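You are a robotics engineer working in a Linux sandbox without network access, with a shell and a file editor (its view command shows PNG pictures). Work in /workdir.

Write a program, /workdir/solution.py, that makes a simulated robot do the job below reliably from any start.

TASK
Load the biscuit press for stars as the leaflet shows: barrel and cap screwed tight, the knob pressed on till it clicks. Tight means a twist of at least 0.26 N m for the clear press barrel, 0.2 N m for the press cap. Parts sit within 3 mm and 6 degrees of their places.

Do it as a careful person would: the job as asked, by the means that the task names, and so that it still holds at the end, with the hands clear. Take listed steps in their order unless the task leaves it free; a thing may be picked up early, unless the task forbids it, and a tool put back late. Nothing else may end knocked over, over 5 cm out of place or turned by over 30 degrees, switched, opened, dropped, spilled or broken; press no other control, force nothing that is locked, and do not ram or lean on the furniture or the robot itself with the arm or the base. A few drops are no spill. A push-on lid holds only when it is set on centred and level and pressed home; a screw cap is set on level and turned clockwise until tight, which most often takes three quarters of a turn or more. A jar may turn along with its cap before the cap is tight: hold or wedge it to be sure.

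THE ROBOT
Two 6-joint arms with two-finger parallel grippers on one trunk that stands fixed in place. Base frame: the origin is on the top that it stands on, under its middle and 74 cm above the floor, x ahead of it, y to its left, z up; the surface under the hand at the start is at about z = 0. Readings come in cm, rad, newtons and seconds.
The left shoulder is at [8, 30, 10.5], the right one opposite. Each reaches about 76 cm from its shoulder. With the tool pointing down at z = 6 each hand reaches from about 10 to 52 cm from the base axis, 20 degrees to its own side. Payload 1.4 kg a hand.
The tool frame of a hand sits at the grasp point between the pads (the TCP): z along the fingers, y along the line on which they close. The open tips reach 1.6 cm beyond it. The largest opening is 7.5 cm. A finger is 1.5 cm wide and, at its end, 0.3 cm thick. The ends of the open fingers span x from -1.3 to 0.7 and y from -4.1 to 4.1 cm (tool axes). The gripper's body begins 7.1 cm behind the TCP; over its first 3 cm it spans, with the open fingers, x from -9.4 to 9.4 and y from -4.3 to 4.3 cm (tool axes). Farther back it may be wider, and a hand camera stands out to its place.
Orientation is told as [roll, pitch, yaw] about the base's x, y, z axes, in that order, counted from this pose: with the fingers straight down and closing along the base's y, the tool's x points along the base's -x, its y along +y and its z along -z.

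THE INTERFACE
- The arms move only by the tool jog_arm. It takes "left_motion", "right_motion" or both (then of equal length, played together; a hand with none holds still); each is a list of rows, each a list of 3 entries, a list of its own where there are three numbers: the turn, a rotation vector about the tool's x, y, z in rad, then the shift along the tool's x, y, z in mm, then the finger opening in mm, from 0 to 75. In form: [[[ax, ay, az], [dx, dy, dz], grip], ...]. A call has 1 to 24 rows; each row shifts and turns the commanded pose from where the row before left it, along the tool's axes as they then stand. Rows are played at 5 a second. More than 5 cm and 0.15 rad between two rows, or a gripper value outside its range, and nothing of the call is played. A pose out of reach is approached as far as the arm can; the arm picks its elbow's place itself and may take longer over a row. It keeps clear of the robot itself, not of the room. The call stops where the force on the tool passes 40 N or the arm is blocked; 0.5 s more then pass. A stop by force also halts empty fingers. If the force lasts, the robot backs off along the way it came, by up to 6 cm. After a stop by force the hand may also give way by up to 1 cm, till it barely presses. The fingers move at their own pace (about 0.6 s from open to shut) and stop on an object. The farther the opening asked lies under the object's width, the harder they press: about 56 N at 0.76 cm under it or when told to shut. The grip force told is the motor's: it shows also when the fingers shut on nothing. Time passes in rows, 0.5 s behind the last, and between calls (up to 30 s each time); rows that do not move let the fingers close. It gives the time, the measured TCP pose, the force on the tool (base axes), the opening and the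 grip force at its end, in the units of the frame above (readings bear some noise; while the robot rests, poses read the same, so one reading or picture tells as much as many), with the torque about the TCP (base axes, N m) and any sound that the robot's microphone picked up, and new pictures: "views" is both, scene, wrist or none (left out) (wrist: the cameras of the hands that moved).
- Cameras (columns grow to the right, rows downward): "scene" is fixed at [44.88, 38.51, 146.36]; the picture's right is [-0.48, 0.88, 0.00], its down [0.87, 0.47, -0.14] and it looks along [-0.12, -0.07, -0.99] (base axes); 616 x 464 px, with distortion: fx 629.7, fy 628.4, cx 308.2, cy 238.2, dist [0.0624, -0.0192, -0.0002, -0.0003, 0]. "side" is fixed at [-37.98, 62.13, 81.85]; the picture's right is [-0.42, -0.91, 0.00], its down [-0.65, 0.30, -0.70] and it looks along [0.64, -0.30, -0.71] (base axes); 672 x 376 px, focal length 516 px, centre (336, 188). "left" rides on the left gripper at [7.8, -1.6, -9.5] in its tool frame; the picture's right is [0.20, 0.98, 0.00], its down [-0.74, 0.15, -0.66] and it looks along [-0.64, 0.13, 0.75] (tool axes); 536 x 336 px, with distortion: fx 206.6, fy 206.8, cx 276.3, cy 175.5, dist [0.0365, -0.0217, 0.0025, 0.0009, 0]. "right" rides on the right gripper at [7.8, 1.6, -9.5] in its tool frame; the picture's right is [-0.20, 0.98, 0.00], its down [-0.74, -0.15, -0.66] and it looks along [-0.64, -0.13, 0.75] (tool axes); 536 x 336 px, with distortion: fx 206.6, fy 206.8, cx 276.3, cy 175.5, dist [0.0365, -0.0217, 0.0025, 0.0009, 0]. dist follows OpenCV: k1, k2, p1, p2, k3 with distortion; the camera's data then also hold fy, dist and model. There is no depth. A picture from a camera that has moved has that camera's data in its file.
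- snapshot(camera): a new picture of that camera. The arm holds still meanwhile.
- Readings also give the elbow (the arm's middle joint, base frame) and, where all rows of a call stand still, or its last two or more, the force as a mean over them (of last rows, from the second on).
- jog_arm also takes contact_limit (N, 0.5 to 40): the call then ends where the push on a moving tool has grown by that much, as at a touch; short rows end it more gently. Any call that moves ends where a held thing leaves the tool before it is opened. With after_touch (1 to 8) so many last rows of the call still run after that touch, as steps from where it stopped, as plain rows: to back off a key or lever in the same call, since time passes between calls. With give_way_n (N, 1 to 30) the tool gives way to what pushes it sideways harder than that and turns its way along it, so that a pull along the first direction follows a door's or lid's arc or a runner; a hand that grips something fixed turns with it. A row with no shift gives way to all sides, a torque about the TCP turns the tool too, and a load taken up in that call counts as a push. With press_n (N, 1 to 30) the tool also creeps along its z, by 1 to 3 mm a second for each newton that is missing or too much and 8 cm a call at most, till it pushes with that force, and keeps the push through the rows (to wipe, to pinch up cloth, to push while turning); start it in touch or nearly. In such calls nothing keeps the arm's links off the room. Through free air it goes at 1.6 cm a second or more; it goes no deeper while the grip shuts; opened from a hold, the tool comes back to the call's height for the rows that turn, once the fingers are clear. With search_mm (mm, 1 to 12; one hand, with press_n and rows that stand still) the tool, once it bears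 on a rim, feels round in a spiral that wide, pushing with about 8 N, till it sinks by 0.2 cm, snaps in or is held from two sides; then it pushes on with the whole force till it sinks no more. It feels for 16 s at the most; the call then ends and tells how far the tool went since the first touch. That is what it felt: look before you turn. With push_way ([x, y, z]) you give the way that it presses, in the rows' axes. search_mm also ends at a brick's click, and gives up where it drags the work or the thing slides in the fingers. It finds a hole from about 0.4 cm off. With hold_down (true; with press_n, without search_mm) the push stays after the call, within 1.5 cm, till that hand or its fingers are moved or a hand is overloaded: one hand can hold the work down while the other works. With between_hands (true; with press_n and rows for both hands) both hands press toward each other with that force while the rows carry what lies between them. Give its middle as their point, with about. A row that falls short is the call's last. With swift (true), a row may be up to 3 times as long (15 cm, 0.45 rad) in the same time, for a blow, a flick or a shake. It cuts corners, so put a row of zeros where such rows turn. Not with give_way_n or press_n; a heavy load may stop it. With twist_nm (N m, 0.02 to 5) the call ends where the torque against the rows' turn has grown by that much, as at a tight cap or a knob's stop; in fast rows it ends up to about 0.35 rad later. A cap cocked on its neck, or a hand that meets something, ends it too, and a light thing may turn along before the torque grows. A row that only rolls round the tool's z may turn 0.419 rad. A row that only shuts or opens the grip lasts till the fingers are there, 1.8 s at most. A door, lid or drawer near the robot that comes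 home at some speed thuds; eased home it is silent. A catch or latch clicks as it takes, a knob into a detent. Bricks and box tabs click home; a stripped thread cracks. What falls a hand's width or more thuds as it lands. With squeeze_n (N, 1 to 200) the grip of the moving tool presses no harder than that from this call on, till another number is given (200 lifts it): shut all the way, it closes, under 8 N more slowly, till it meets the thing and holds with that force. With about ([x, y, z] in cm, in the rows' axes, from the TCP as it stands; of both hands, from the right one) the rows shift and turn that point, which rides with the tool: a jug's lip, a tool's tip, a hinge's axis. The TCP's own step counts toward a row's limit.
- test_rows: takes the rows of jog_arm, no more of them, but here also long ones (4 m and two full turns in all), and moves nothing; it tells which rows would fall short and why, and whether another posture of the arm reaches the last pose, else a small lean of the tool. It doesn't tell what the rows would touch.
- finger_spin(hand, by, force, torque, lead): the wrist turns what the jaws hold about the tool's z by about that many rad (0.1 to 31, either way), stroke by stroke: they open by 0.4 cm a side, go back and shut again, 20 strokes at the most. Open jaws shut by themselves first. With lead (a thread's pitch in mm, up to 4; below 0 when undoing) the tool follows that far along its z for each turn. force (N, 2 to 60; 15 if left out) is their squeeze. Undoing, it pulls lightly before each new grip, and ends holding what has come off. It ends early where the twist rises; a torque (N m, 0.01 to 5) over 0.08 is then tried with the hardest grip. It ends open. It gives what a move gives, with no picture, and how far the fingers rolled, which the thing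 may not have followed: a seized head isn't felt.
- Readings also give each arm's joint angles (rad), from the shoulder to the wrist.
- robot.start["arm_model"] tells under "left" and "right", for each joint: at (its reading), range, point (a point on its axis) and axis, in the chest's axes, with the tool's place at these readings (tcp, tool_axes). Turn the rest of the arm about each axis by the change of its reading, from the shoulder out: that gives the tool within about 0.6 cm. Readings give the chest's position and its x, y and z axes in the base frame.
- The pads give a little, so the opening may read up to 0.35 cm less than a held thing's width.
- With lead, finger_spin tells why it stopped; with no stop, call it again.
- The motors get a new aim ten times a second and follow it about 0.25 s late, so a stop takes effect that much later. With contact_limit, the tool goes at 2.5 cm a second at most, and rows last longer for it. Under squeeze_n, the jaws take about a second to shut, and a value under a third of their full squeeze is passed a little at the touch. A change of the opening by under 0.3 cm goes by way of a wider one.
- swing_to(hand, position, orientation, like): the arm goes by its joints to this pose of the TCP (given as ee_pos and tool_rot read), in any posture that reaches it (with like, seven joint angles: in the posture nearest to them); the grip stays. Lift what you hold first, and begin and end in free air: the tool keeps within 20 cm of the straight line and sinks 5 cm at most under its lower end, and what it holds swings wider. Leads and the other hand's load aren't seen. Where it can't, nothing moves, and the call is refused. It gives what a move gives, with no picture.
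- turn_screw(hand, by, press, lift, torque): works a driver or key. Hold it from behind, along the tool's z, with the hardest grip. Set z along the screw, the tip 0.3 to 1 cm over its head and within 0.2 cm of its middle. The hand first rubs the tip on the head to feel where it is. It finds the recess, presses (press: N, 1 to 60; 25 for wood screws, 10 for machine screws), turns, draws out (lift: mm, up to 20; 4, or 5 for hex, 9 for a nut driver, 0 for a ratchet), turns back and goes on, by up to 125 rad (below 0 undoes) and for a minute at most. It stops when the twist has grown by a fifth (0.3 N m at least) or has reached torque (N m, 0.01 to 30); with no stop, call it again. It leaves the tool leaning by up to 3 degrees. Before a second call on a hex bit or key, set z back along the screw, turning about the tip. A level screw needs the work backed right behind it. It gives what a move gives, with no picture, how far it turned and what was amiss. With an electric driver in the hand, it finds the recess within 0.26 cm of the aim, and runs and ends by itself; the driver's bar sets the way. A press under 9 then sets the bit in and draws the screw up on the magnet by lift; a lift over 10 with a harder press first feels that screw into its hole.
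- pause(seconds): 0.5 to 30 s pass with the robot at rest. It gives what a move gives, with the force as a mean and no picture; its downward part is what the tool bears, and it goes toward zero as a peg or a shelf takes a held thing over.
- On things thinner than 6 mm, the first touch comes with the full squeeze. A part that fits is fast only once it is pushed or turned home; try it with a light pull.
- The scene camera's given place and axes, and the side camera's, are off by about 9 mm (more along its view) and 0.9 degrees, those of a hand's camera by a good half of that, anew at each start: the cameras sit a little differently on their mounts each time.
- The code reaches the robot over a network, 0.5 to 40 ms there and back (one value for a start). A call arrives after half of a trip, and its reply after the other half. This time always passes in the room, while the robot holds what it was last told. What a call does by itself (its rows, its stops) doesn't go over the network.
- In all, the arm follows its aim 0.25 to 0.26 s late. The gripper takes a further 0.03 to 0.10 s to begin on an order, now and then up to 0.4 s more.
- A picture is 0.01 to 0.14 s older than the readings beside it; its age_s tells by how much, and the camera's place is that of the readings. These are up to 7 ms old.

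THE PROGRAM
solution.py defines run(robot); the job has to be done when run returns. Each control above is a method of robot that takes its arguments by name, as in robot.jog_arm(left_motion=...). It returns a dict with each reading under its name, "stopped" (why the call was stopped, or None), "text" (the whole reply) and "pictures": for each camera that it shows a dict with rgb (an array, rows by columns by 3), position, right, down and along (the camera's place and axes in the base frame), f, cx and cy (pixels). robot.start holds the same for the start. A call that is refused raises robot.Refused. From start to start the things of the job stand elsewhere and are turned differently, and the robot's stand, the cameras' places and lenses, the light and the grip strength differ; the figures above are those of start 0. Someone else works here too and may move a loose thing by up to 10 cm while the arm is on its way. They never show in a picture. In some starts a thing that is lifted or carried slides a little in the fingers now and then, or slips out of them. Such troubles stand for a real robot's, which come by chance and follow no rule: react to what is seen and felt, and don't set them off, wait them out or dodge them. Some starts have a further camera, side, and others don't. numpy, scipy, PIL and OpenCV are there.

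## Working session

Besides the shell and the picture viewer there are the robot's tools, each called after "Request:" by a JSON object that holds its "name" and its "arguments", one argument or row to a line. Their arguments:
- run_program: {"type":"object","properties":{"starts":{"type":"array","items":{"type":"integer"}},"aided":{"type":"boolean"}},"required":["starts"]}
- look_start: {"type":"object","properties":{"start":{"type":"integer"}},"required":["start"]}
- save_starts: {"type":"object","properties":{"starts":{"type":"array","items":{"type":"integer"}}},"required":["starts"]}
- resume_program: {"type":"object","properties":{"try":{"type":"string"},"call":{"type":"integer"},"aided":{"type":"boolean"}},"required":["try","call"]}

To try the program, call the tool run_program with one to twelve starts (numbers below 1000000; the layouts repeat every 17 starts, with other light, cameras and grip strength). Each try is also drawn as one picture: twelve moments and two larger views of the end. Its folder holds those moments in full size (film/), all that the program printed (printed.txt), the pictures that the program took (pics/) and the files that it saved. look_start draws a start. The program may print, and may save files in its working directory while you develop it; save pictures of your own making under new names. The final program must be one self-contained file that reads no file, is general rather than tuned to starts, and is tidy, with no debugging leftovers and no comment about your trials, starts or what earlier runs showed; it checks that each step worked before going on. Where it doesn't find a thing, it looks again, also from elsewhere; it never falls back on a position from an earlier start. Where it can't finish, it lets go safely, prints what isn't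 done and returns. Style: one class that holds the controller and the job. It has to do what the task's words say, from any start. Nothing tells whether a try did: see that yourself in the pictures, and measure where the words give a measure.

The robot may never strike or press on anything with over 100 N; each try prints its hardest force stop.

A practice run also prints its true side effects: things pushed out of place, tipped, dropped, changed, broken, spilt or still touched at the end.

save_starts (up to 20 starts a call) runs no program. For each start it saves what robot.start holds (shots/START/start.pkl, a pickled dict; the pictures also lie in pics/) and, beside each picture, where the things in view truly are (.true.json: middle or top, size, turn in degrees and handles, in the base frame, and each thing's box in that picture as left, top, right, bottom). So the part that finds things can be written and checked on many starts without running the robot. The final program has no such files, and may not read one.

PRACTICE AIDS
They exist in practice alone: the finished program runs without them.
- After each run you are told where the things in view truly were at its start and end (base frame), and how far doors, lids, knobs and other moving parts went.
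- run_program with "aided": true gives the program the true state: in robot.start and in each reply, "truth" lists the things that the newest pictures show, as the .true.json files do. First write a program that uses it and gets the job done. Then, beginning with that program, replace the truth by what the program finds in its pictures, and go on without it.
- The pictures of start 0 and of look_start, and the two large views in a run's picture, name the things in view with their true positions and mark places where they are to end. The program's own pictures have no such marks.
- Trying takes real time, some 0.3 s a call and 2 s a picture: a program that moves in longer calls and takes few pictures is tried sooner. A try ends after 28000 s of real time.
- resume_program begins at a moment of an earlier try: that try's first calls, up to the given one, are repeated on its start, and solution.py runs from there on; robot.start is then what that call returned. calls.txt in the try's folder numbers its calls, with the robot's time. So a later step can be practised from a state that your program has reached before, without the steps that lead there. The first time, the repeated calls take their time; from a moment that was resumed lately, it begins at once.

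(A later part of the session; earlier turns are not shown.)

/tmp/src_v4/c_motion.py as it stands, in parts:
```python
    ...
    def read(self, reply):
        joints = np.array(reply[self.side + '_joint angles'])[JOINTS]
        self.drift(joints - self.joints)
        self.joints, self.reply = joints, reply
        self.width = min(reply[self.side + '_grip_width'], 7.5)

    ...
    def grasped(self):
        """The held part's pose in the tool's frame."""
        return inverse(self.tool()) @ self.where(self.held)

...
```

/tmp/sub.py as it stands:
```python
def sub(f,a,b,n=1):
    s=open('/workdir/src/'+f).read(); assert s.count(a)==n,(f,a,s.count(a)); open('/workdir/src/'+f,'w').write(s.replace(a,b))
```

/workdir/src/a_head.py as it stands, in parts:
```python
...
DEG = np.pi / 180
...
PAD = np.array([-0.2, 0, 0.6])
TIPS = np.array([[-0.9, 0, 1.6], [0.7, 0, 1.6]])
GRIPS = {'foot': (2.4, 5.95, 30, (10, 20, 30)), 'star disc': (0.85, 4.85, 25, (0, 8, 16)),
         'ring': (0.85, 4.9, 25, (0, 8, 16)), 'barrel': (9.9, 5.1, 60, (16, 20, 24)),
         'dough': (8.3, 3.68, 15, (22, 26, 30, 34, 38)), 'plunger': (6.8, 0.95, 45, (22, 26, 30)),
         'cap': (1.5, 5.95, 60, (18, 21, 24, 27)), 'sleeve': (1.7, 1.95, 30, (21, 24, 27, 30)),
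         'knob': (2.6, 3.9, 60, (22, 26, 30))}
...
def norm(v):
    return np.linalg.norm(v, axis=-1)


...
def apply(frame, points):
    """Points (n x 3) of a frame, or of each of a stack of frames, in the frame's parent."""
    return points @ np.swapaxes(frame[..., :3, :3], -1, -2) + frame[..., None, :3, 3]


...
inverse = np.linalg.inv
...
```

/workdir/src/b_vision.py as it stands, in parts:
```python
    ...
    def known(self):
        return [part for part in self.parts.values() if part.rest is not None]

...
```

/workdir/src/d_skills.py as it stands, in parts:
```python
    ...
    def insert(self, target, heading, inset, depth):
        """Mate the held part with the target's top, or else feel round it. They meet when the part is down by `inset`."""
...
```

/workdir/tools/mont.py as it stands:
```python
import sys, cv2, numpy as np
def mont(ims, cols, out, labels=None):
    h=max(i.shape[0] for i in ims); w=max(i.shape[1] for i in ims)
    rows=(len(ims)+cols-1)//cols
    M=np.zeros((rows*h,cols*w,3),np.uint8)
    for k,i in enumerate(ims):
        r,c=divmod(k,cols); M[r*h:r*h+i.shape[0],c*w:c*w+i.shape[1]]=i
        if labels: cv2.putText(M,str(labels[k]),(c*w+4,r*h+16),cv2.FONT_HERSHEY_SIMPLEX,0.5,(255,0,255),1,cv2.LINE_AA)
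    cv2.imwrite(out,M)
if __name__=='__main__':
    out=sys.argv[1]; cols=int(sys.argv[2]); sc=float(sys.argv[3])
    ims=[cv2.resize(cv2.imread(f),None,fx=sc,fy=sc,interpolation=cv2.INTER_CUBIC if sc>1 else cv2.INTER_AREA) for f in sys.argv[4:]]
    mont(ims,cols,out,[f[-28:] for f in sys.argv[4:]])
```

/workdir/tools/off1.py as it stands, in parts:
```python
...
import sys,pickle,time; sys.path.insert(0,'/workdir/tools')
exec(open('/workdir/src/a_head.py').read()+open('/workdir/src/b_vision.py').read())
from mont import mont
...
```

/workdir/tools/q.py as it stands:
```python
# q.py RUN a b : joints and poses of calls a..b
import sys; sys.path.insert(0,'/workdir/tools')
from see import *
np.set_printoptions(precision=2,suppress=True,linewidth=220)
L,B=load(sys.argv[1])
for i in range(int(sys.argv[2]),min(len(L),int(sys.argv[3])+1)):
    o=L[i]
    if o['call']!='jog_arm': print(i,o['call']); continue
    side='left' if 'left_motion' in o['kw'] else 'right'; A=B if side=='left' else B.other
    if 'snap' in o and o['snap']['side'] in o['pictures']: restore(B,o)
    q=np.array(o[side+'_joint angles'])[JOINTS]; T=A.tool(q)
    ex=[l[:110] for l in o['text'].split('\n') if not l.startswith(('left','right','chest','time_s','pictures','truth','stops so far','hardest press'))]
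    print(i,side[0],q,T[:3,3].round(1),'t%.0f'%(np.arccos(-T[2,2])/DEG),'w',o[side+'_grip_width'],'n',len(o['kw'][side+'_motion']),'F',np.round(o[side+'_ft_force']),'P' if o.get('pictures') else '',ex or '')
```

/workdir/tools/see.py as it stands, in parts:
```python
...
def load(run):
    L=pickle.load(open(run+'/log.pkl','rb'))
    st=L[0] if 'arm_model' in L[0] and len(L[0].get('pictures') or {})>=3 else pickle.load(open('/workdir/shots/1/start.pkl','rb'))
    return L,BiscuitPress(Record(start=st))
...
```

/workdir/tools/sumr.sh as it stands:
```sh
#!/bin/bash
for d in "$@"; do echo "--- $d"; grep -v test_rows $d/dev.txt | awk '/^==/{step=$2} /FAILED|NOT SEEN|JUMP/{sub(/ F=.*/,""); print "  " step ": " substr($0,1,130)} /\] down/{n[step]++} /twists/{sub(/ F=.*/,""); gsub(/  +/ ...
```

```bash
cd /workdir; awk '/== sleeve/,/== knob/' runs/033_start2/dev.txt | grep -v test_rows | cut -c1-250;  awk '/== sleeve/,/== knob/' runs/033_start4/dev.txt | cut -c1-250; awk '/== foot/,/== star/' runs/033_start0/dev.txt | cut -c1-250; python3 tools/q.py runs/033_start2 418 436 | cut -c1-200;
```

```text
== sleeve after call 414 t=630.2
[420] picked F=[0 0 -1] w=1.9 | slee [26.8 31.3 3.8] t0 d[0.15 0.15 -0.06] t1.1 ev0.73 | foot [29.1 18.6 1.6] t0 d[-0.05 0.07 -0.00] t0.0 ev0.78
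[422] FAILED the sleeve slipped out of the fingers F=[0 -0 0] w=0.01 ['heard: thud', 'stopped in row 12 (left hand): the held thing left the tool; the commanded pose is now the measured one'] | foot [29.1 18.6 1.6] t0 d[-0.05 0.07 -0.00] t0.0 ev0.78
[424] find foot 0.45 [33.51 19.91  3.63] [29.1, 18.6, 1.6]
[428] find foot 0.50 [28.98 18.76  1.59] [29.1, 18.6, 1.6]
[428] find sleeve 0.60 [38.21 23.07  1.08] [38.3, 23.0, 1.1]
[435] FAILED the sleeve slipped out of the fingers F=[-0 -1 -0] w=0.01 ['stopped in row 4 (left hand): the held thing left the tool; the commanded pose is now the measured one'] | foot [29.1 18.6 1.6] t0 d[-0.11 0.15 -0.01] t0.0
[437] find foot 0.16 [35.2  16.    3.63] [29.1, 18.6, 1.6]
[441] find foot 0.46 [29.09 18.58  1.59] [29.1, 18.6, 1.6]
[441] find sleeve 0.49 [38.1  22.93  1.09] [38.0, 23.1, 1.1]
[447] picked F=[-0 0 -0] w=1.88 | slee [38.0 22.9 3.3] t180 d[0.05 -0.13 0.02] t0.3 ev0.61 | foot [29.1 18.6 1.6] t0 d[-0.01 -0.02 -0.01] t0.0
[449] aside F=[2 -1 -0] w=1.88 | slee [31.8 17.3 24.7] t180 d[-0.05 -0.09 0.02] t1.5 ev0.68 | foot [29.1 18.6 1.6] t0 d[0.04 0.06 -0.01] t0.0
[458] lined F=[-0 -0 -0] w=1.88 | slee [28.9 18.7 22.3] t180 d[-0.01 0.04 0.13] t1.8 ev0.68 | foot [29.1 18.6 1.6] t0 d[0.05 0.05 -0.02] t0.0
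[460] down 1.20 F=[1 1 1] w=1.88 | slee [28.9 18.7 20.8] t179 d[0.01 0.02 0.05] t0.1 ev0.58 | foot [29.1 18.6 1.6] t0 d[0.04 0.04 -0.02] t0.0 ev0.49
[461] in F=[-0 -0 1] w=1.88 | slee [29.0 18.7 16.1] t179 d[-0.02 -0.05 0.10] t0.1 ev0.41 | foot [29.1 18.6 1.6] t0 d[0.04 0.03 -0.01] t0.0 ev0.59
[463] left F=[-0 0 -2] w=3.47 | slee [29.0 18.7 16.1] t180 d[0.16 -0.06 -0.03] t0.0 ev0.11 | foot [29.1 18.6 1.6] t0 d[0.06 0.04 -0.01] t0.0
== knob after call 463 t=725.5
== sleeve after call 376 t=610.7
[376] FAILED no room to take the sleeve F=[-1 0 -1] w=7.44 | foot [28.7 19.7 1.6] t0 d[-0.06 0.07 -0.00] t0.0
[378] find foot 0.29 [31.43 16.34  3.63] [28.7, 19.7, 1.6]
[382] find foot 0.51 [28.52 19.78  1.59] [28.7, 19.7, 1.6]
[382] find sleeve 0.67 [32.47  6.51  1.09] [32.8, 6.6, 1.1]
[391] picked F=[1 -0 -1] w=1.9 | slee [32.6 6.7 3.3] t1 d[-0.15 -0.09 0.06] t0.2 ev0.71 | foot [28.7 19.7 1.6] t0 d[-0.18 0.08 -0.01] t0.0
[393] aside F=[-0 -0 -1] w=1.9 | slee [31.2 18.7 24.5] t1 d[-0.14 0.02 0.09] t0.3 ev0.63 | foot [28.7 19.7 1.6] t0 d[-0.14 0.07 -0.01] t0.0
[408] lined F=[1 -1 1] w=1.9 | slee [28.6 19.7 22.2] t0 d[-0.25 0.05 0.16] t1.8 ev0.65 | foot [28.7 19.7 1.6] t0 d[-0.13 0.04 -0.02] t0.0
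[410] down 1.20 F=[1 -0 0] w=1.9 | slee [28.6 19.7 20.7] t2 d[-0.18 0.03 0.09] t0.2 ev0.64 | foot [28.7 19.7 1.6] t0 d[-0.12 0.04 -0.02] t0.0
[411] in F=[0 -1 2] w=1.9 | slee [28.6 19.8 16.1] t1 d[-0.15 -0.04 0.09] t0.1 ev0.53 | foot [28.7 19.7 1.6] t0 d[-0.12 0.04 -0.02] t0.0 ev0.52
[413] left F=[-1 0 -1] w=3.51 | slee [28.7 19.8 16.1] t0 d[-0.08 -0.06 -0.04] t0.0 ev0.10 | foot [28.7 19.7 1.6] t0 d[-0.08 0.04 -0.02] t0.0
== knob after call 413 t=665.4
== foot after call 25 t=66.1
[32] FAILED the foot slipped out of the fingers F=[0 -1 -0] w=2.44 ['stopped in row 4 (left hand): the held thing left the tool; the commanded pose is now the measured one'] | foot [26.6 36.4 1.6] t0 d[0.14 -0.20 0.00] t0.0 ev0.56
[34] find foot 0.64 [26.81 36.25  1.6 ] [26.6, 36.4, 1.6]
[44] picked F=[2 1 0] w=5.95 | foot [26.7 36.4 4.2] t0 d[0.10 -0.15 0.02] t0.3 ev0.56
[48] put F=[-0 0 5] w=5.95
== star disc after call 50 t=114.5
418 l [ 0.02 -0.41  2.58  0.58  1.76  0.38] [26.5 31.2  2.2] t27 w 4.75 n 4 F [-0.  0.  0.] P 
419 l [ 0.02 -0.41  2.59  0.57  1.76  0.38] [26.5 31.2  2.1] t27 w 1.9 n 1 F [ 0. -0. -0.]  
420 l [ 0.02 -0.45  2.5   0.7   1.76  0.38] [26.5 31.2  4.8] t26 w 1.9 n 4 F [ 0.  0. -1.] P 
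421 test_rows
422 l [ 0.44 -0.09  1.4   1.37  1.57  0.01] [31.3 17.6 25.6] t27 w 0.01 n 12 F [ 0. -0.  0.] P ['heard: thud', 'stopped in row 12 (left hand): the held thing left the tool; the commanded pose is now t
423 l [ 0.44 -0.09  1.4   1.37  1.57  0.01] [31.3 17.6 25.6] t27 w 1.6 n 1 F [-1.  0. -0.]  
424 l [ 0.44 -0.08  1.38  1.39  1.57  0.01] [31.4 17.6 26. ] t28 w 1.6 n 2 F [-1.  1. -1.] P 
425 test_rows
426 l [ 0.43 -0.24  1.71  1.01  1.46  0.9 ] [32.2 11.7 24.4] t39 w 1.6 n 8 F [ 1. -1.  0.] P 
427 test_rows
428 l [ 0.27 -0.3   1.83  0.97  1.68 -1.43] [37.9 27.1 24.2] t39 w 1.6 n 18 F [ 1. -0.  1.] P 
429 test_rows
430 l [ 0.21  0.09  1.99  0.71  1.56 -0.  ] [37.8 22.8  6. ] t21 w 4.72 n 14 F [0. 0. 1.] P 
431 l [ 0.21  0.11  2.04  0.65  1.56 -0.  ] [37.8 22.9  4.4] t21 w 4.72 n 3 F [ 0. -1. -0.] P 
432 l [ 0.21  0.15  2.08  0.56  1.56 -0.  ] [38.  23.   2.4] t21 w 4.72 n 4 F [ 0. -0.  1.] P 
433 l [ 0.21  0.15  2.09  0.56  1.56 -0.01] [37.7 22.9  2.1] t21 w 4.72 n 1 F [-0.  0.  1.]  
434 l [ 0.2   0.15  2.09  0.56  1.56 -0.01] [37.6 23.   2.1] t20 w 1.88 n 1 F [0. 0. 1.]  
435 l [ 0.2   0.12  2.03  0.67  1.56 -0.01] [37.7 23.   4.4] t20 w 0.01 n 4 F [-0. -1. -0.] P ['stopped in row 4 (left hand): the held thing left the tool; the commanded pose is now the measured one']
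436 l [ 0.21  0.12  2.03  0.67  1.56 -0.01] [37.7 22.9  4.4] t20 w 1.62 n 1 F [-0. -1.  1.]  
```

```bash
cd /workdir; cat > tools/slide.py <<'E'
import sys; sys.path.insert(0,'/workdir/tools')
from see import *
np.set_printoptions(precision=2,suppress=True,linewidth=200)
for run in sys.argv[1:]:
    L,B=load(run); last=None; out=[]; sl=[]
    for i,o in enumerate(L):
        if 'held thing left' in o.get('text',''): out.append(f'  {i} LEFT')
        if 'snap' in o and o['snap']['side']=='left':
            s=o['snap']; B.state=s['state']; B.joints=s['joints']
            for p in B.parts.values(): p.rest,p.parent=s['parts'].get(p.name,(None,None))
            B.held=next((p for p in B.known() if p.parent=='hand'),None)
            if not B.held: last=None; continue
            g=B.grasped(); pad=apply(inverse(g),PAD[None])[0]
            if B.held.name=='sleeve': sl.append(f'{i}:{pad[0]:.2f},{pad[2]:.2f}')
            if last and last[0] is B.held.rest:
                d=pad-last[2]; a=np.arccos(min(1,g[:3,2]@last[1][:3,2]))/DEG
                if norm(d)>.15 or a>2.5: out.append(f'  {i} {B.held.name} pad moved {d} turned {a:.1f}')
            last=B.held.rest,g,pad
    print(run,*sl[:8]); print('\n'.join(out))
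E
python3 tools/slide.py runs/033_* runs/032_start{1,3,7} | grep -v '^$'
```

```text
runs/033_start0 419:0.06,1.61 421:0.14,1.54 422:0.18,1.52 430:0.20,1.51 432:0.22,1.50 433:0.25,1.49
  32 LEFT
  117 barrel pad moved [-0.05  0.    0.16] turned 4.8
runs/033_start2 420:-0.06,1.68 447:-0.03,1.58 449:-0.01,1.56 450:0.00,1.55 458:0.01,1.54 460:0.02,1.55 461:0.03,1.55
  422 LEFT
  435 LEFT
runs/033_start4 391:0.04,1.58 393:0.07,1.56 394:0.08,1.55 397:0.08,1.55 405:0.10,1.54 408:0.10,1.54 410:0.11,1.54 411:0.12,1.55
runs/033_start5 341:-0.09,1.49 343:-0.09,1.50 344:-0.10,1.50 352:-0.10,1.50 355:-0.11,1.50 357:-0.12,1.51 359:-0.11,1.51 360:-0.09,1.51
runs/033_start6 357:0.03,1.58 359:0.06,1.57 360:0.06,1.56 369:0.06,1.56 371:0.07,1.56 372:0.08,1.57
  82 barrel pad moved [-0.03  0.01  0.68] turned 0.2
runs/033_start7 419:0.01,1.68 421:0.02,1.70 422:0.01,1.72 424:0.01,1.72 427:0.00,1.72 435:-0.00,1.73 439:-0.01,1.74 441:-0.02,1.74
runs/033_start8 372:-0.07,1.47 374:-0.05,1.45 375:-0.03,1.43 379:-0.01,1.41 381:0.00,1.40 382:0.03,1.41
runs/033_start9 362:-0.16,1.43 364:-0.16,1.44 365:-0.17,1.44 371:-0.17,1.45 374:-0.18,1.45 376:-0.18,1.45 377:-0.17,1.45
runs/032_start1 449:-0.05,1.57 451:0.02,1.56 452:0.06,1.54 456:0.09,1.52 458:0.10,1.51 460:0.10,1.53 461:0.10,1.53
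  297 plunger pad moved [ 0.13  0.01 -0.1 ] turned 0.9
runs/032_start3 409:0.04,1.70 411:0.03,1.71 412:0.03,1.72 421:-0.08,1.46 423:-0.06,1.43 424:-0.04,1.42 433:-0.02,1.41 435:-0.01,1.40
runs/032_start7 554:-0.08,1.61 572:0.11,1.91 592:-0.12,1.65 594:-0.15,1.63 595:-0.16,1.62 607:-0.24,1.85 609:-0.25,1.84 610:-0.24,1.85
  556 LEFT
  574 LEFT
  634 LEFT
```

```bash
cd /workdir; cat > /tmp/e5.py <<'E'
exec(open('/tmp/sub.py').read())
sub('a_head.py',"'sleeve': (1.7, 1.95, 30,","'sleeve': (1.55, 1.95, 60,")
sub('a_head.py',"'foot': (2.4, 5.95, 30,","'foot': (2.4, 5.95, 60,")
E
python3 /tmp/e5.py; ./build.sh exp8.py
```

```text
(no output)
```

Request:
{"name": "run_program", "arguments": {
  "starts": [10,11,12,13,14,15,16,34],
  "aided": true
}}

```text
start 10: the program ran to its end; ended at 678 s after 452 calls; force stops 0; side effects: none; picture: runs/034_start10/film.png
truly, at the start (base frame, cm): press foot middle [16.8, 6.5, 1.6], turned -36.0 degrees; star disc middle [46.1, 15.1, 2.0], turned -177.0 degrees; sealing ring middle [45.2, 29.9, 2.0], turned -177.0 degrees; roll of chilled dough middle [58.1, 34.2, 4.5], turned -30.0 degrees; plunger middle [34.1, 5.9, 5.0], turned 38.0 degrees; brass stop sleeve middle [11.8, 15.4, 1.1], turned 116.0 degrees; clear press barrel middle [34.4, 17.5, 5.5], turned 173.0 degrees; press cap middle [31.3, 29.8, 1.4], turned -64.0 degrees; palm knob middle [21.2, 34.1, 1.7], turned 30.0 degrees; clover disc middle [45.6, 22.5, 2.0], turned -177.0 degrees; disc rest middle [45.9, 18.8, 0.9], turned 93.0 degrees; leaflet middle [35.6, -13.1, 13.3], turned 177.0 degrees; ribbon disc middle [46.5, 7.7, 2.0], turned -177.0 degrees; dough dish middle [63.0, 15.5, 0.5], turned -180.0 degrees
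truly, at the end (base frame, cm): press foot middle [29.2, 19.4, 1.6], turned -145.0 degrees; star disc middle [29.3, 19.4, 1.8], turned 66.0 degrees; sealing ring middle [29.2, 19.5, 2.2], turned 60.0 degrees; roll of chilled dough middle [29.2, 19.6, 6.5], turned -121.0 degrees; plunger middle [29.2, 19.4, 15.9], turned -41.0 degrees; brass stop sleeve middle [29.2, 19.4, 16.1], turned 140.0 degrees; clear press barrel middle [29.2, 19.4, 7.9], turned 14.0 degrees; press cap middle [29.2, 19.4, 13.6], turned -135.0 degrees; palm knob middle [29.2, 19.4, 21.0], turned -42.0 degrees; clover disc middle [45.7, 22.5, 2.0], turned -174.0 degrees; disc rest middle [46.2, 18.9, 0.9], turned 97.0 degrees; ribbon disc middle [47.2, 7.8, 2.0], turned -174.0 degrees; leaflet middle [35.6, -13.1, 13.3], turned 177.0 degrees; dough dish middle [63.0, 15.5, 0.5], turned -180.0 degrees
The press is loaded for stars.

start 11: the program ran to its end; ended at 671 s after 471 calls; force stops 0; side effects: none; picture: runs/034_start11/film.png
truly, at the start (base frame, cm): press foot middle [10.8, 8.9, 1.6], turned 20.0 degrees; star disc middle [52.5, 16.8, 2.0], turned -174.0 degrees; sealing ring middle [51.0, 31.6, 2.0], turned -174.0 degrees; roll of chilled dough middle [62.4, 25.7, 4.5], turned 77.0 degrees; plunger middle [42.2, 25.0, 5.0], turned 47.0 degrees; brass stop sleeve middle [21.8, -0.6, 1.1], turned -58.0 degrees; clear press barrel middle [39.8, 33.9, 5.5], turned -173.0 degrees; press cap middle [28.9, 31.4, 1.4], turned -73.0 degrees; palm knob middle [20.6, 35.1, 1.7], turned 22.0 degrees; clover disc middle [51.8, 24.2, 2.0], turned -174.0 degrees; disc rest middle [52.2, 20.5, 0.9], turned 96.0 degrees; leaflet middle [48.9, -6.8, 13.3],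 turned 179.0 degrees; ribbon disc middle [53.3, 9.5, 2.0], turned -174.0 degrees; dough dish middle [63.0, 15.5, 0.5], turned -180.0 degrees
truly, at the end (base frame, cm): press foot middle [28.4, 20.1, 1.6], turned 29.0 degrees; star disc middle [28.4, 20.1, 1.8], turned 123.0 degrees; sealing ring middle [28.3, 20.1, 2.2], turned -34.0 degrees; roll of chilled dough middle [28.3, 20.2, 6.5], turned 4.0 degrees; plunger middle [28.4, 20.2, 15.9], turned -14.0 degrees; brass stop sleeve middle [28.4, 20.1, 16.1], turned -22.0 degrees; clear press barrel middle [28.4, 20.1, 7.9], turned 54.0 degrees; press cap middle [28.4, 20.1, 13.6], turned -165.0 degrees; palm knob middle [28.4, 20.2, 21.0], turned -51.0 degrees; clover disc middle [51.8, 24.2, 2.0], turned -174.0 degrees; disc rest middle [52.2, 20.5, 0.9], turned 96.0 degrees; ribbon disc middle [53.3, 9.5, 2.0], turned -174.0 degrees; leaflet middle [48.9, -6.8, 13.3], turned 179.0 degrees; dough dish middle [63.0, 15.5, 0.5], turned -180.0 degrees
The press is loaded for stars.

start 12: the program ran to its end; ended at 603 s after 394 calls; force stops 0; side effects: none; picture: runs/034_start12/film.png
truly, at the start (base frame, cm): press foot middle [28.3, 36.1, 1.6], turned -152.0 degrees; star disc middle [52.6, 19.9, 2.0], turned -178.0 degrees; sealing ring middle [52.2, 34.7, 2.0], turned -178.0 degrees; roll of chilled dough middle [38.6, 6.7, 4.5], turned 25.0 degrees; plunger middle [19.3, 17.5, 5.0], turned 19.0 degrees; brass stop sleeve middle [43.3, 20.1, 1.1], turned 159.0 degrees; clear press barrel middle [29.8, 19.0, 5.5], turned 101.0 degrees; press cap middle [42.1, 36.1, 1.4], turned -44.0 degrees; palm knob middle [37.0, 22.3, 1.7], turned -93.0 degrees; clover disc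 middle [52.4, 27.3, 2.0], turned -178.0 degrees; disc rest middle [52.5, 23.6, 0.9], turned 92.0 degrees; leaflet middle [42.3, -10.6, 13.3], turned -180.0 degrees; ribbon disc middle [52.8, 12.5, 2.0], turned -178.0 degrees; dough dish middle [63.0, 15.5, 0.5], turned -180.0 degrees
truly, at the end (base frame, cm): press foot middle [23.5, 11.8, 1.6], turned -127.0 degrees; star disc middle [23.6, 11.8, 1.8], turned 122.0 degrees; sealing ring middle [23.5, 11.8, 2.2], turned 129.0 degrees; roll of chilled dough middle [23.4, 11.9, 6.5], turned 31.0 degrees; plunger middle [23.5, 11.8, 15.9], turned 14.0 degrees; brass stop sleeve middle [23.5, 11.8, 16.1], turned 122.0 degrees; clear press barrel middle [23.5, 11.8, 7.9], turned 146.0 degrees; press cap middle [23.5, 11.8, 13.6], turned -51.0 degrees; palm knob middle [23.5, 11.8, 21.0], turned -123.0 degrees; leaflet middle [42.3, -10.6, 13.3], turned -180.0 degrees; ribbon disc middle [52.8, 12.5, 2.0], turned -178.0 degrees; disc rest middle [52.5, 23.6, 0.9], turned 92.0 degrees; clover disc middle [52.4, 27.3, 2.0], turned -178.0 degrees
The press is loaded for stars.

start 13: the program ran to its end; ended at 641 s after 419 calls; force stops 0; side effects: none; picture: runs/034_start13/film.png
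truly, at the start (base frame, cm): press foot middle [43.5, 37.4, 1.6], turned 126.0 degrees; star disc middle [47.9, 11.9, 2.0], turned 166.0 degrees; sealing ring middle [51.3, 26.3, 2.0], turned 166.0 degrees; roll of chilled dough middle [35.3, 10.0, 4.5], turned -169.0 degrees; plunger middle [21.4, 14.2, 5.0], turned 109.0 degrees; brass stop sleeve middle [30.0, 28.6, 1.1], turned 79.0 degrees; clear press barrel middle [30.5, 35.2, 5.5], turned -10.0 degrees; press cap middle [21.5, 32.4, 1.4], turned -164.0 degrees; palm knob middle [33.8, 21.3, 1.7], turned -26.0 degrees; clover disc middle [49.6, 19.1, 2.0], turned 166.0 degrees; disc rest middle [48.7, 15.5, 0.9], turned 76.0 degrees; leaflet middle [30.9, -12.5, 13.3], turned 174.0 degrees; ribbon disc middle [46.1, 4.7, 2.0], turned 166.0 degrees; dough dish middle [63.0, 15.5, 0.5], turned -180.0 degrees
truly, at the end (base frame, cm): press foot middle [22.2, 10.8, 1.6], turned -50.0 degrees; star disc middle [22.2, 10.7, 1.8], turned 153.0 degrees; sealing ring middle [22.1, 10.7, 2.2], turned -22.0 degrees; roll of chilled dough middle [22.1, 10.8, 6.5], turned 141.0 degrees; plunger middle [22.2, 10.8, 15.9], turned 80.0 degrees; brass stop sleeve middle [22.2, 10.9, 16.1], turned 31.0 degrees; clear press barrel middle [22.2, 10.8, 7.9], turned -102.0 degrees; press cap middle [22.2, 10.8, 13.6], turned 76.0 degrees; palm knob middle [22.2, 10.8, 21.0], turned -56.0 degrees; leaflet middle [30.9, -12.5, 13.3], turned 174.0 degrees; ribbon disc middle [46.1, 4.7, 2.0], turned 166.0 degrees; disc rest middle [48.7, 15.5, 0.9], turned 76.0 degrees; clover disc middle [49.6, 19.1, 2.0], turned 166.0 degrees
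The press is loaded for stars.

start 14: the program ran to its end; ended at 696 s after 469 calls; force stops 0; side effects: none; picture: runs/034_start14/film.png
truly, at the start (base frame, cm): press foot middle [24.5, 33.4, 1.6], turned 152.0 degrees; star disc middle [52.7, 18.8, 2.0], turned -178.0 degrees; sealing ring middle [52.1, 33.6, 2.0], turned -178.0 degrees; roll of chilled dough middle [67.3, 26.2, 4.5], turned -170.0 degrees; plunger middle [26.0, 17.7, 5.0], turned 12.0 degrees; brass stop sleeve middle [35.9, 35.3, 1.1], turned 103.0 degrees; clear press barrel middle [27.5, 6.5, 5.5], turned -37.0 degrees; press cap middle [37.0, 25.0, 1.4], turned 4.0 degrees; palm knob middle [14.2, 22.1, 1.7], turned -71.0 degrees; clover disc middle [52.4, 26.2, 2.0], turned -178.0 degrees; disc rest middle [52.6, 22.5, 0.9], turned 92.0 degrees; leaflet middle [32.9, -10.2, 13.3], turned 176.0 degrees; ribbon disc middle [53.0, 11.4, 2.0], turned -178.0 degrees; dough dish middle [63.0, 15.5, 0.5], turned -180.0 degrees
truly, at the end (base frame, cm): press foot middle [28.8, 20.1, 1.6], turned 66.0 degrees; star disc middle [28.8, 20.1, 1.8], turned -145.0 degrees; sealing ring middle [28.8, 20.1, 2.2], turned -163.0 degrees; roll of chilled dough middle [28.8, 20.2, 6.5], turned 111.0 degrees; plunger middle [28.7, 20.2, 15.9], turned -65.0 degrees; brass stop sleeve middle [28.7, 20.2, 16.1], turned 67.0 degrees; clear press barrel middle [28.8, 20.1, 7.9], turned -99.0 degrees; press cap middle [28.8, 20.1, 13.6], turned -94.0 degrees; palm knob middle [28.7, 20.2, 21.0], turned -84.0 degrees; clover disc middle [52.4, 26.2, 2.0], turned -178.0 degrees; leaflet middle [32.9, -10.2, 13.3], turned 176.0 degrees; disc rest middle [52.6, 22.5, 0.9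], turned 92.0 degrees; ribbon disc middle [53.0, 11.4, 2.0], turned -178.0 degrees; dough dish middle [63.0, 15.5, 0.5], turned -180.0 degrees
The press is loaded for stars.

start 15: the program ran to its end; ended at 622 s after 401 calls; force stops 0; side effects: none; picture: runs/034_start15/film.png
truly, at the start (base frame, cm): press foot middle [26.1, 12.3, 1.6], turned -85.0 degrees; star disc middle [51.5, 17.3, 2.0], turned -180.0 degrees; sealing ring middle [51.5, 32.1, 2.0], turned 180.0 degrees; roll of chilled dough middle [62.6, 38.3, 4.5], turned -43.0 degrees; plunger middle [29.4, 20.2, 5.0], turned 0.0 degrees; brass stop sleeve middle [20.0, 22.2, 1.1], turned -112.0 degrees; clear press barrel middle [36.7, 24.3, 5.5], turned -96.0 degrees; press cap middle [6.0, 13.3, 1.4], turned -85.0 degrees; palm knob middle [40.3, 15.0, 1.7], turned 90.0 degrees; clover disc middle [51.5, 24.7, 2.0], turned -180.0 degrees; disc rest middle [51.5, 21.0, 0.9], turned 90.0 degrees; leaflet middle [28.3, -9.3, 13.3], turned -172.0 degrees; ribbon disc middle [51.5, 9.9, 2.0], turned -180.0 degrees; dough dish middle [63.0, 15.5, 0.5], turned -180.0 degrees
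truly, at the end (base frame, cm): press foot middle [32.1, 32.1, 1.6], turned -37.0 degrees; star disc middle [32.1, 32.0, 1.8], turned 85.0 degrees; sealing ring middle [32.2, 32.1, 2.2], turned 77.0 degrees; roll of chilled dough middle [32.1, 32.1, 6.5], turned -67.0 degrees; plunger middle [32.2, 32.1, 15.9], turned 5.0 degrees; brass stop sleeve middle [32.1, 32.1, 16.1], turned -105.0 degrees; clear press barrel middle [32.1, 32.1, 7.9], turned -105.0 degrees; press cap middle [32.1, 32.1, 13.6], turned -45.0 degrees; palm knob middle [32.2, 32.1, 21.0], turned 120.0 degrees; clover disc middle [51.5, 24.7, 2.0], turned -180.0 degrees; disc rest middle [51.5, 21.0, 0.9], turned 90.0 degrees; ribbon disc middle [51.5, 9.9, 2.0], turned -180.0 degrees; dough dish middle [63.0, 15.5, 0.5], turned -180.0 degrees
The press is loaded for stars.

start 16: the program ran to its end; ended at 612 s after 389 calls; force stops 0; side effects: none; picture: runs/034_start16/film.png
truly, at the start (base frame, cm): press foot middle [42.4, 29.5, 1.6], turned 9.0 degrees; star disc middle [52.2, 14.3, 2.0], turned -180.0 degrees; sealing ring middle [52.1, 29.1, 2.0], turned -180.0 degrees; roll of chilled dough middle [65.3, 25.6, 4.5], turned 91.0 degrees; plunger middle [24.5, 6.4, 5.0], turned -154.0 degrees; brass stop sleeve middle [30.3, 12.9, 1.1], turned 136.0 degrees; clear press barrel middle [39.1, 19.5, 5.5], turned 172.0 degrees; press cap middle [20.1, 23.0, 1.4], turned -160.0 degrees; palm knob middle [42.9, 8.4, 1.7], turned 88.0 degrees; leaflet middle [39.0, -14.7, 13.3], turned -174.0 degrees; clover disc middle [52.2, 21.7, 2.0], turned -180.0 degrees; disc rest middle [52.2, 18.0, 0.9], turned 90.0 degrees; ribbon disc middle [52.3, 6.9, 2.0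], turned -180.0 degrees; dough dish middle [63.0, 10.5, 0.5], turned -180.0 degrees
truly, at the end (base frame, cm): press foot middle [31.9, 32.2, 1.6], turned 2.0 degrees; star disc middle [31.9, 32.2, 1.8], turned -112.0 degrees; sealing ring middle [31.9, 32.2, 2.2], turned 145.0 degrees; roll of chilled dough middle [31.8, 32.2, 6.5], turned 99.0 degrees; plunger middle [31.8, 32.2, 15.9], turned -126.0 degrees; brass stop sleeve middle [31.8, 32.2, 16.1], turned 171.0 degrees; clear press barrel middle [31.9, 32.2, 7.9], turned -171.0 degrees; press cap middle [31.9, 32.2, 13.6], turned -69.0 degrees; palm knob middle [31.8, 32.2, 21.0], turned 118.0 degrees; clover disc middle [52.2, 21.7, 2.0], turned -180.0 degrees; disc rest middle [52.2, 18.0, 0.9], turned 90.0 degrees; ribbon disc middle [52.3, 6.9, 2.0], turned -180.0 degrees; leaflet middle [39.0, -14.7, 13.3], turned -174.0 degrees
The press is loaded for stars.

start 34: the program ran to its end; ended at 707 s after 475 calls; force stops 0; side effects: none; picture: runs/034_start34/film.png
truly, at the start (base frame, cm): press foot middle [26.4, 36.1, 1.6], turned 14.0 degrees; star disc middle [47.5, 19.7, 2.0], turned 177.0 degrees; sealing ring middle [48.4, 34.5, 2.0], turned 177.0 degrees; roll of chilled dough middle [34.8, 15.5, 4.5], turned -32.0 degrees; plunger middle [27.8, 16.4, 5.0], turned 177.0 degrees; brass stop sleeve middle [10.4, 14.2, 1.1], turned -22.0 degrees; clear press barrel middle [-5.9, 12.7, 2.5], turned 130.0 degrees; press cap middle [37.8, 39.5, 1.4], turned 106.0 degrees; palm knob middle [20.7, 12.6, 1.7], turned 85.0 degrees; clover disc middle [47.9, 27.1, 2.0], turned 177.0 degrees; disc rest middle [47.7, 23.4, 0.9], turned 87.0 degrees; ribbon disc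 middle [47.1, 12.3, 2.0], turned 177.0 degrees; dough dish middle [58.0, 15.5, 0.5], turned -180.0 degrees; leaflet middle [27.4, -7.1, 13.3], turned 177.0 degrees
truly, at the end (base frame, cm): press foot middle [30.3, 31.4, 1.6], turned 78.0 degrees; sealing ring middle [30.3, 31.5, 2.2], turned -148.0 degrees; roll of chilled dough middle [30.2, 31.6, 6.5], turned 21.0 degrees; plunger middle [30.2, 31.5, 15.9], turned -125.0 degrees; brass stop sleeve middle [30.2, 31.5, 16.1], turned 25.0 degrees; clear press barrel middle [30.3, 31.4, 7.9], turned -13.0 degrees; press cap middle [30.3, 31.4, 13.6], turned 127.0 degrees; palm knob middle [30.2, 31.5, 21.0], turned 121.0 degrees; clover disc middle [47.9, 27.1, 2.0], turned 177.0 degrees; disc rest middle [47.7, 23.4, 0.9], turned 87.0 degrees; ribbon disc middle [47.0, 12.3, 2.0], turned 177.0 degrees; dough dish middle [58.0, 15.5, 0.5], turned -180.0 degrees; leaflet middle [27.4, -7.1, 13.3], turned 177.0 degrees
The press is loaded for stars.
```

```bash
cd /workdir; tools/sumr.sh runs/034_*
```

```text
--- runs/034_start10
  cap: [259] NOT SEEN cap {'knob': (0.9544180832319369), 'ribbon disc': (0.47919843940545365), 'cap': (0.0)}
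  cap: [260] NOT SEEN cap {'knob': (0.9616053296483391), 'ribbon disc': (0.5126325275747372), 'cap': (0.0)}
  cap: [260] FAILED the cap is not where it was
  sleeve: [402] FAILED the sleeve slipped out of the fingers
  downs: barrel=1 cap=2 dough=1 plunger=1 knob=1 sleeve=1  twists | .47 0.4 0.51 0.49 0.61] | 26 0.38 0.43 0.58 0.72]  push 8 True
  extra finds 6
--- runs/034_start11
  star: [37] JUMP dough 0.26 0.50
  star: [37] NOT SEEN star disc {'dough': (0.49930158211636777), 'star disc': (0.16179881663440743), 'ribbon disc': (0.01916089006353279),
  star: [38] JUMP clover disc 0.03 0.48
  star: [39] JUMP star disc 0.18 0.61
  star: [39] JUMP dough 0.50 0.82
  star: [39] JUMP clover disc 0.13 0.73
  downs: barrel=1 cap=2 dough=1 plunger=1 knob=1 sleeve=1  twists | 34 0.47 0.48 0.53 0.62] | .36 0.4 0.43 0.49 0.63]  push 8 True
--- runs/034_start12
  star: [37] JUMP ribbon disc 0.12 0.81
  downs: barrel=1 cap=2 dough=1 plunger=1 knob=1 sleeve=1  twists | 32 0.32 0.47 0.54 0.76] | 33 0.39 0.33 0.52 0.62]  push 8 True
--- runs/034_start13
  barrel_on: [127] JUMP plunger 0.41 0.74
  downs: barrel=1 cap=2 dough=1 plunger=1 knob=1 sleeve=1  twists | 32 0.53 0.49 0.59 0.72] | 29 0.27 0.41 0.59 0.69]  push 8 True
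--- runs/034_start14
  downs: barrel=1 cap=2 dough=1 plunger=1 knob=1 sleeve=1  twists | .45 0.44 0.5 0.59 0.66] | 37 0.32 0.48 0.61 0.74]  push 8 True
--- runs/034_start15
  star: [35] JUMP ribbon disc 0.11 0.81
  downs: barrel=1 cap=2 dough=1 plunger=1 knob=1 sleeve=1  twists | .39 0.41 0.5 0.56 0.73] | .34 0.3 0.31 0.54 0.6 ]  push 8 True
--- runs/034_start16
  downs: barrel=1 cap=2 dough=1 plunger=1 knob=1 sleeve=1  twists | 36 0.43 0.48 0.57 0.67] | .27 0.44 0.39 0.6 0.7 ]  push 8 True
--- runs/034_start34
  downs: barrel=1 cap=2 dough=1 plunger=1 knob=1 sleeve=1  twists | .34 0.32 0.4 0.54 0.58] | 32 0.32 0.34 0.57 0.59]  push 8 True
  extra finds 1
```

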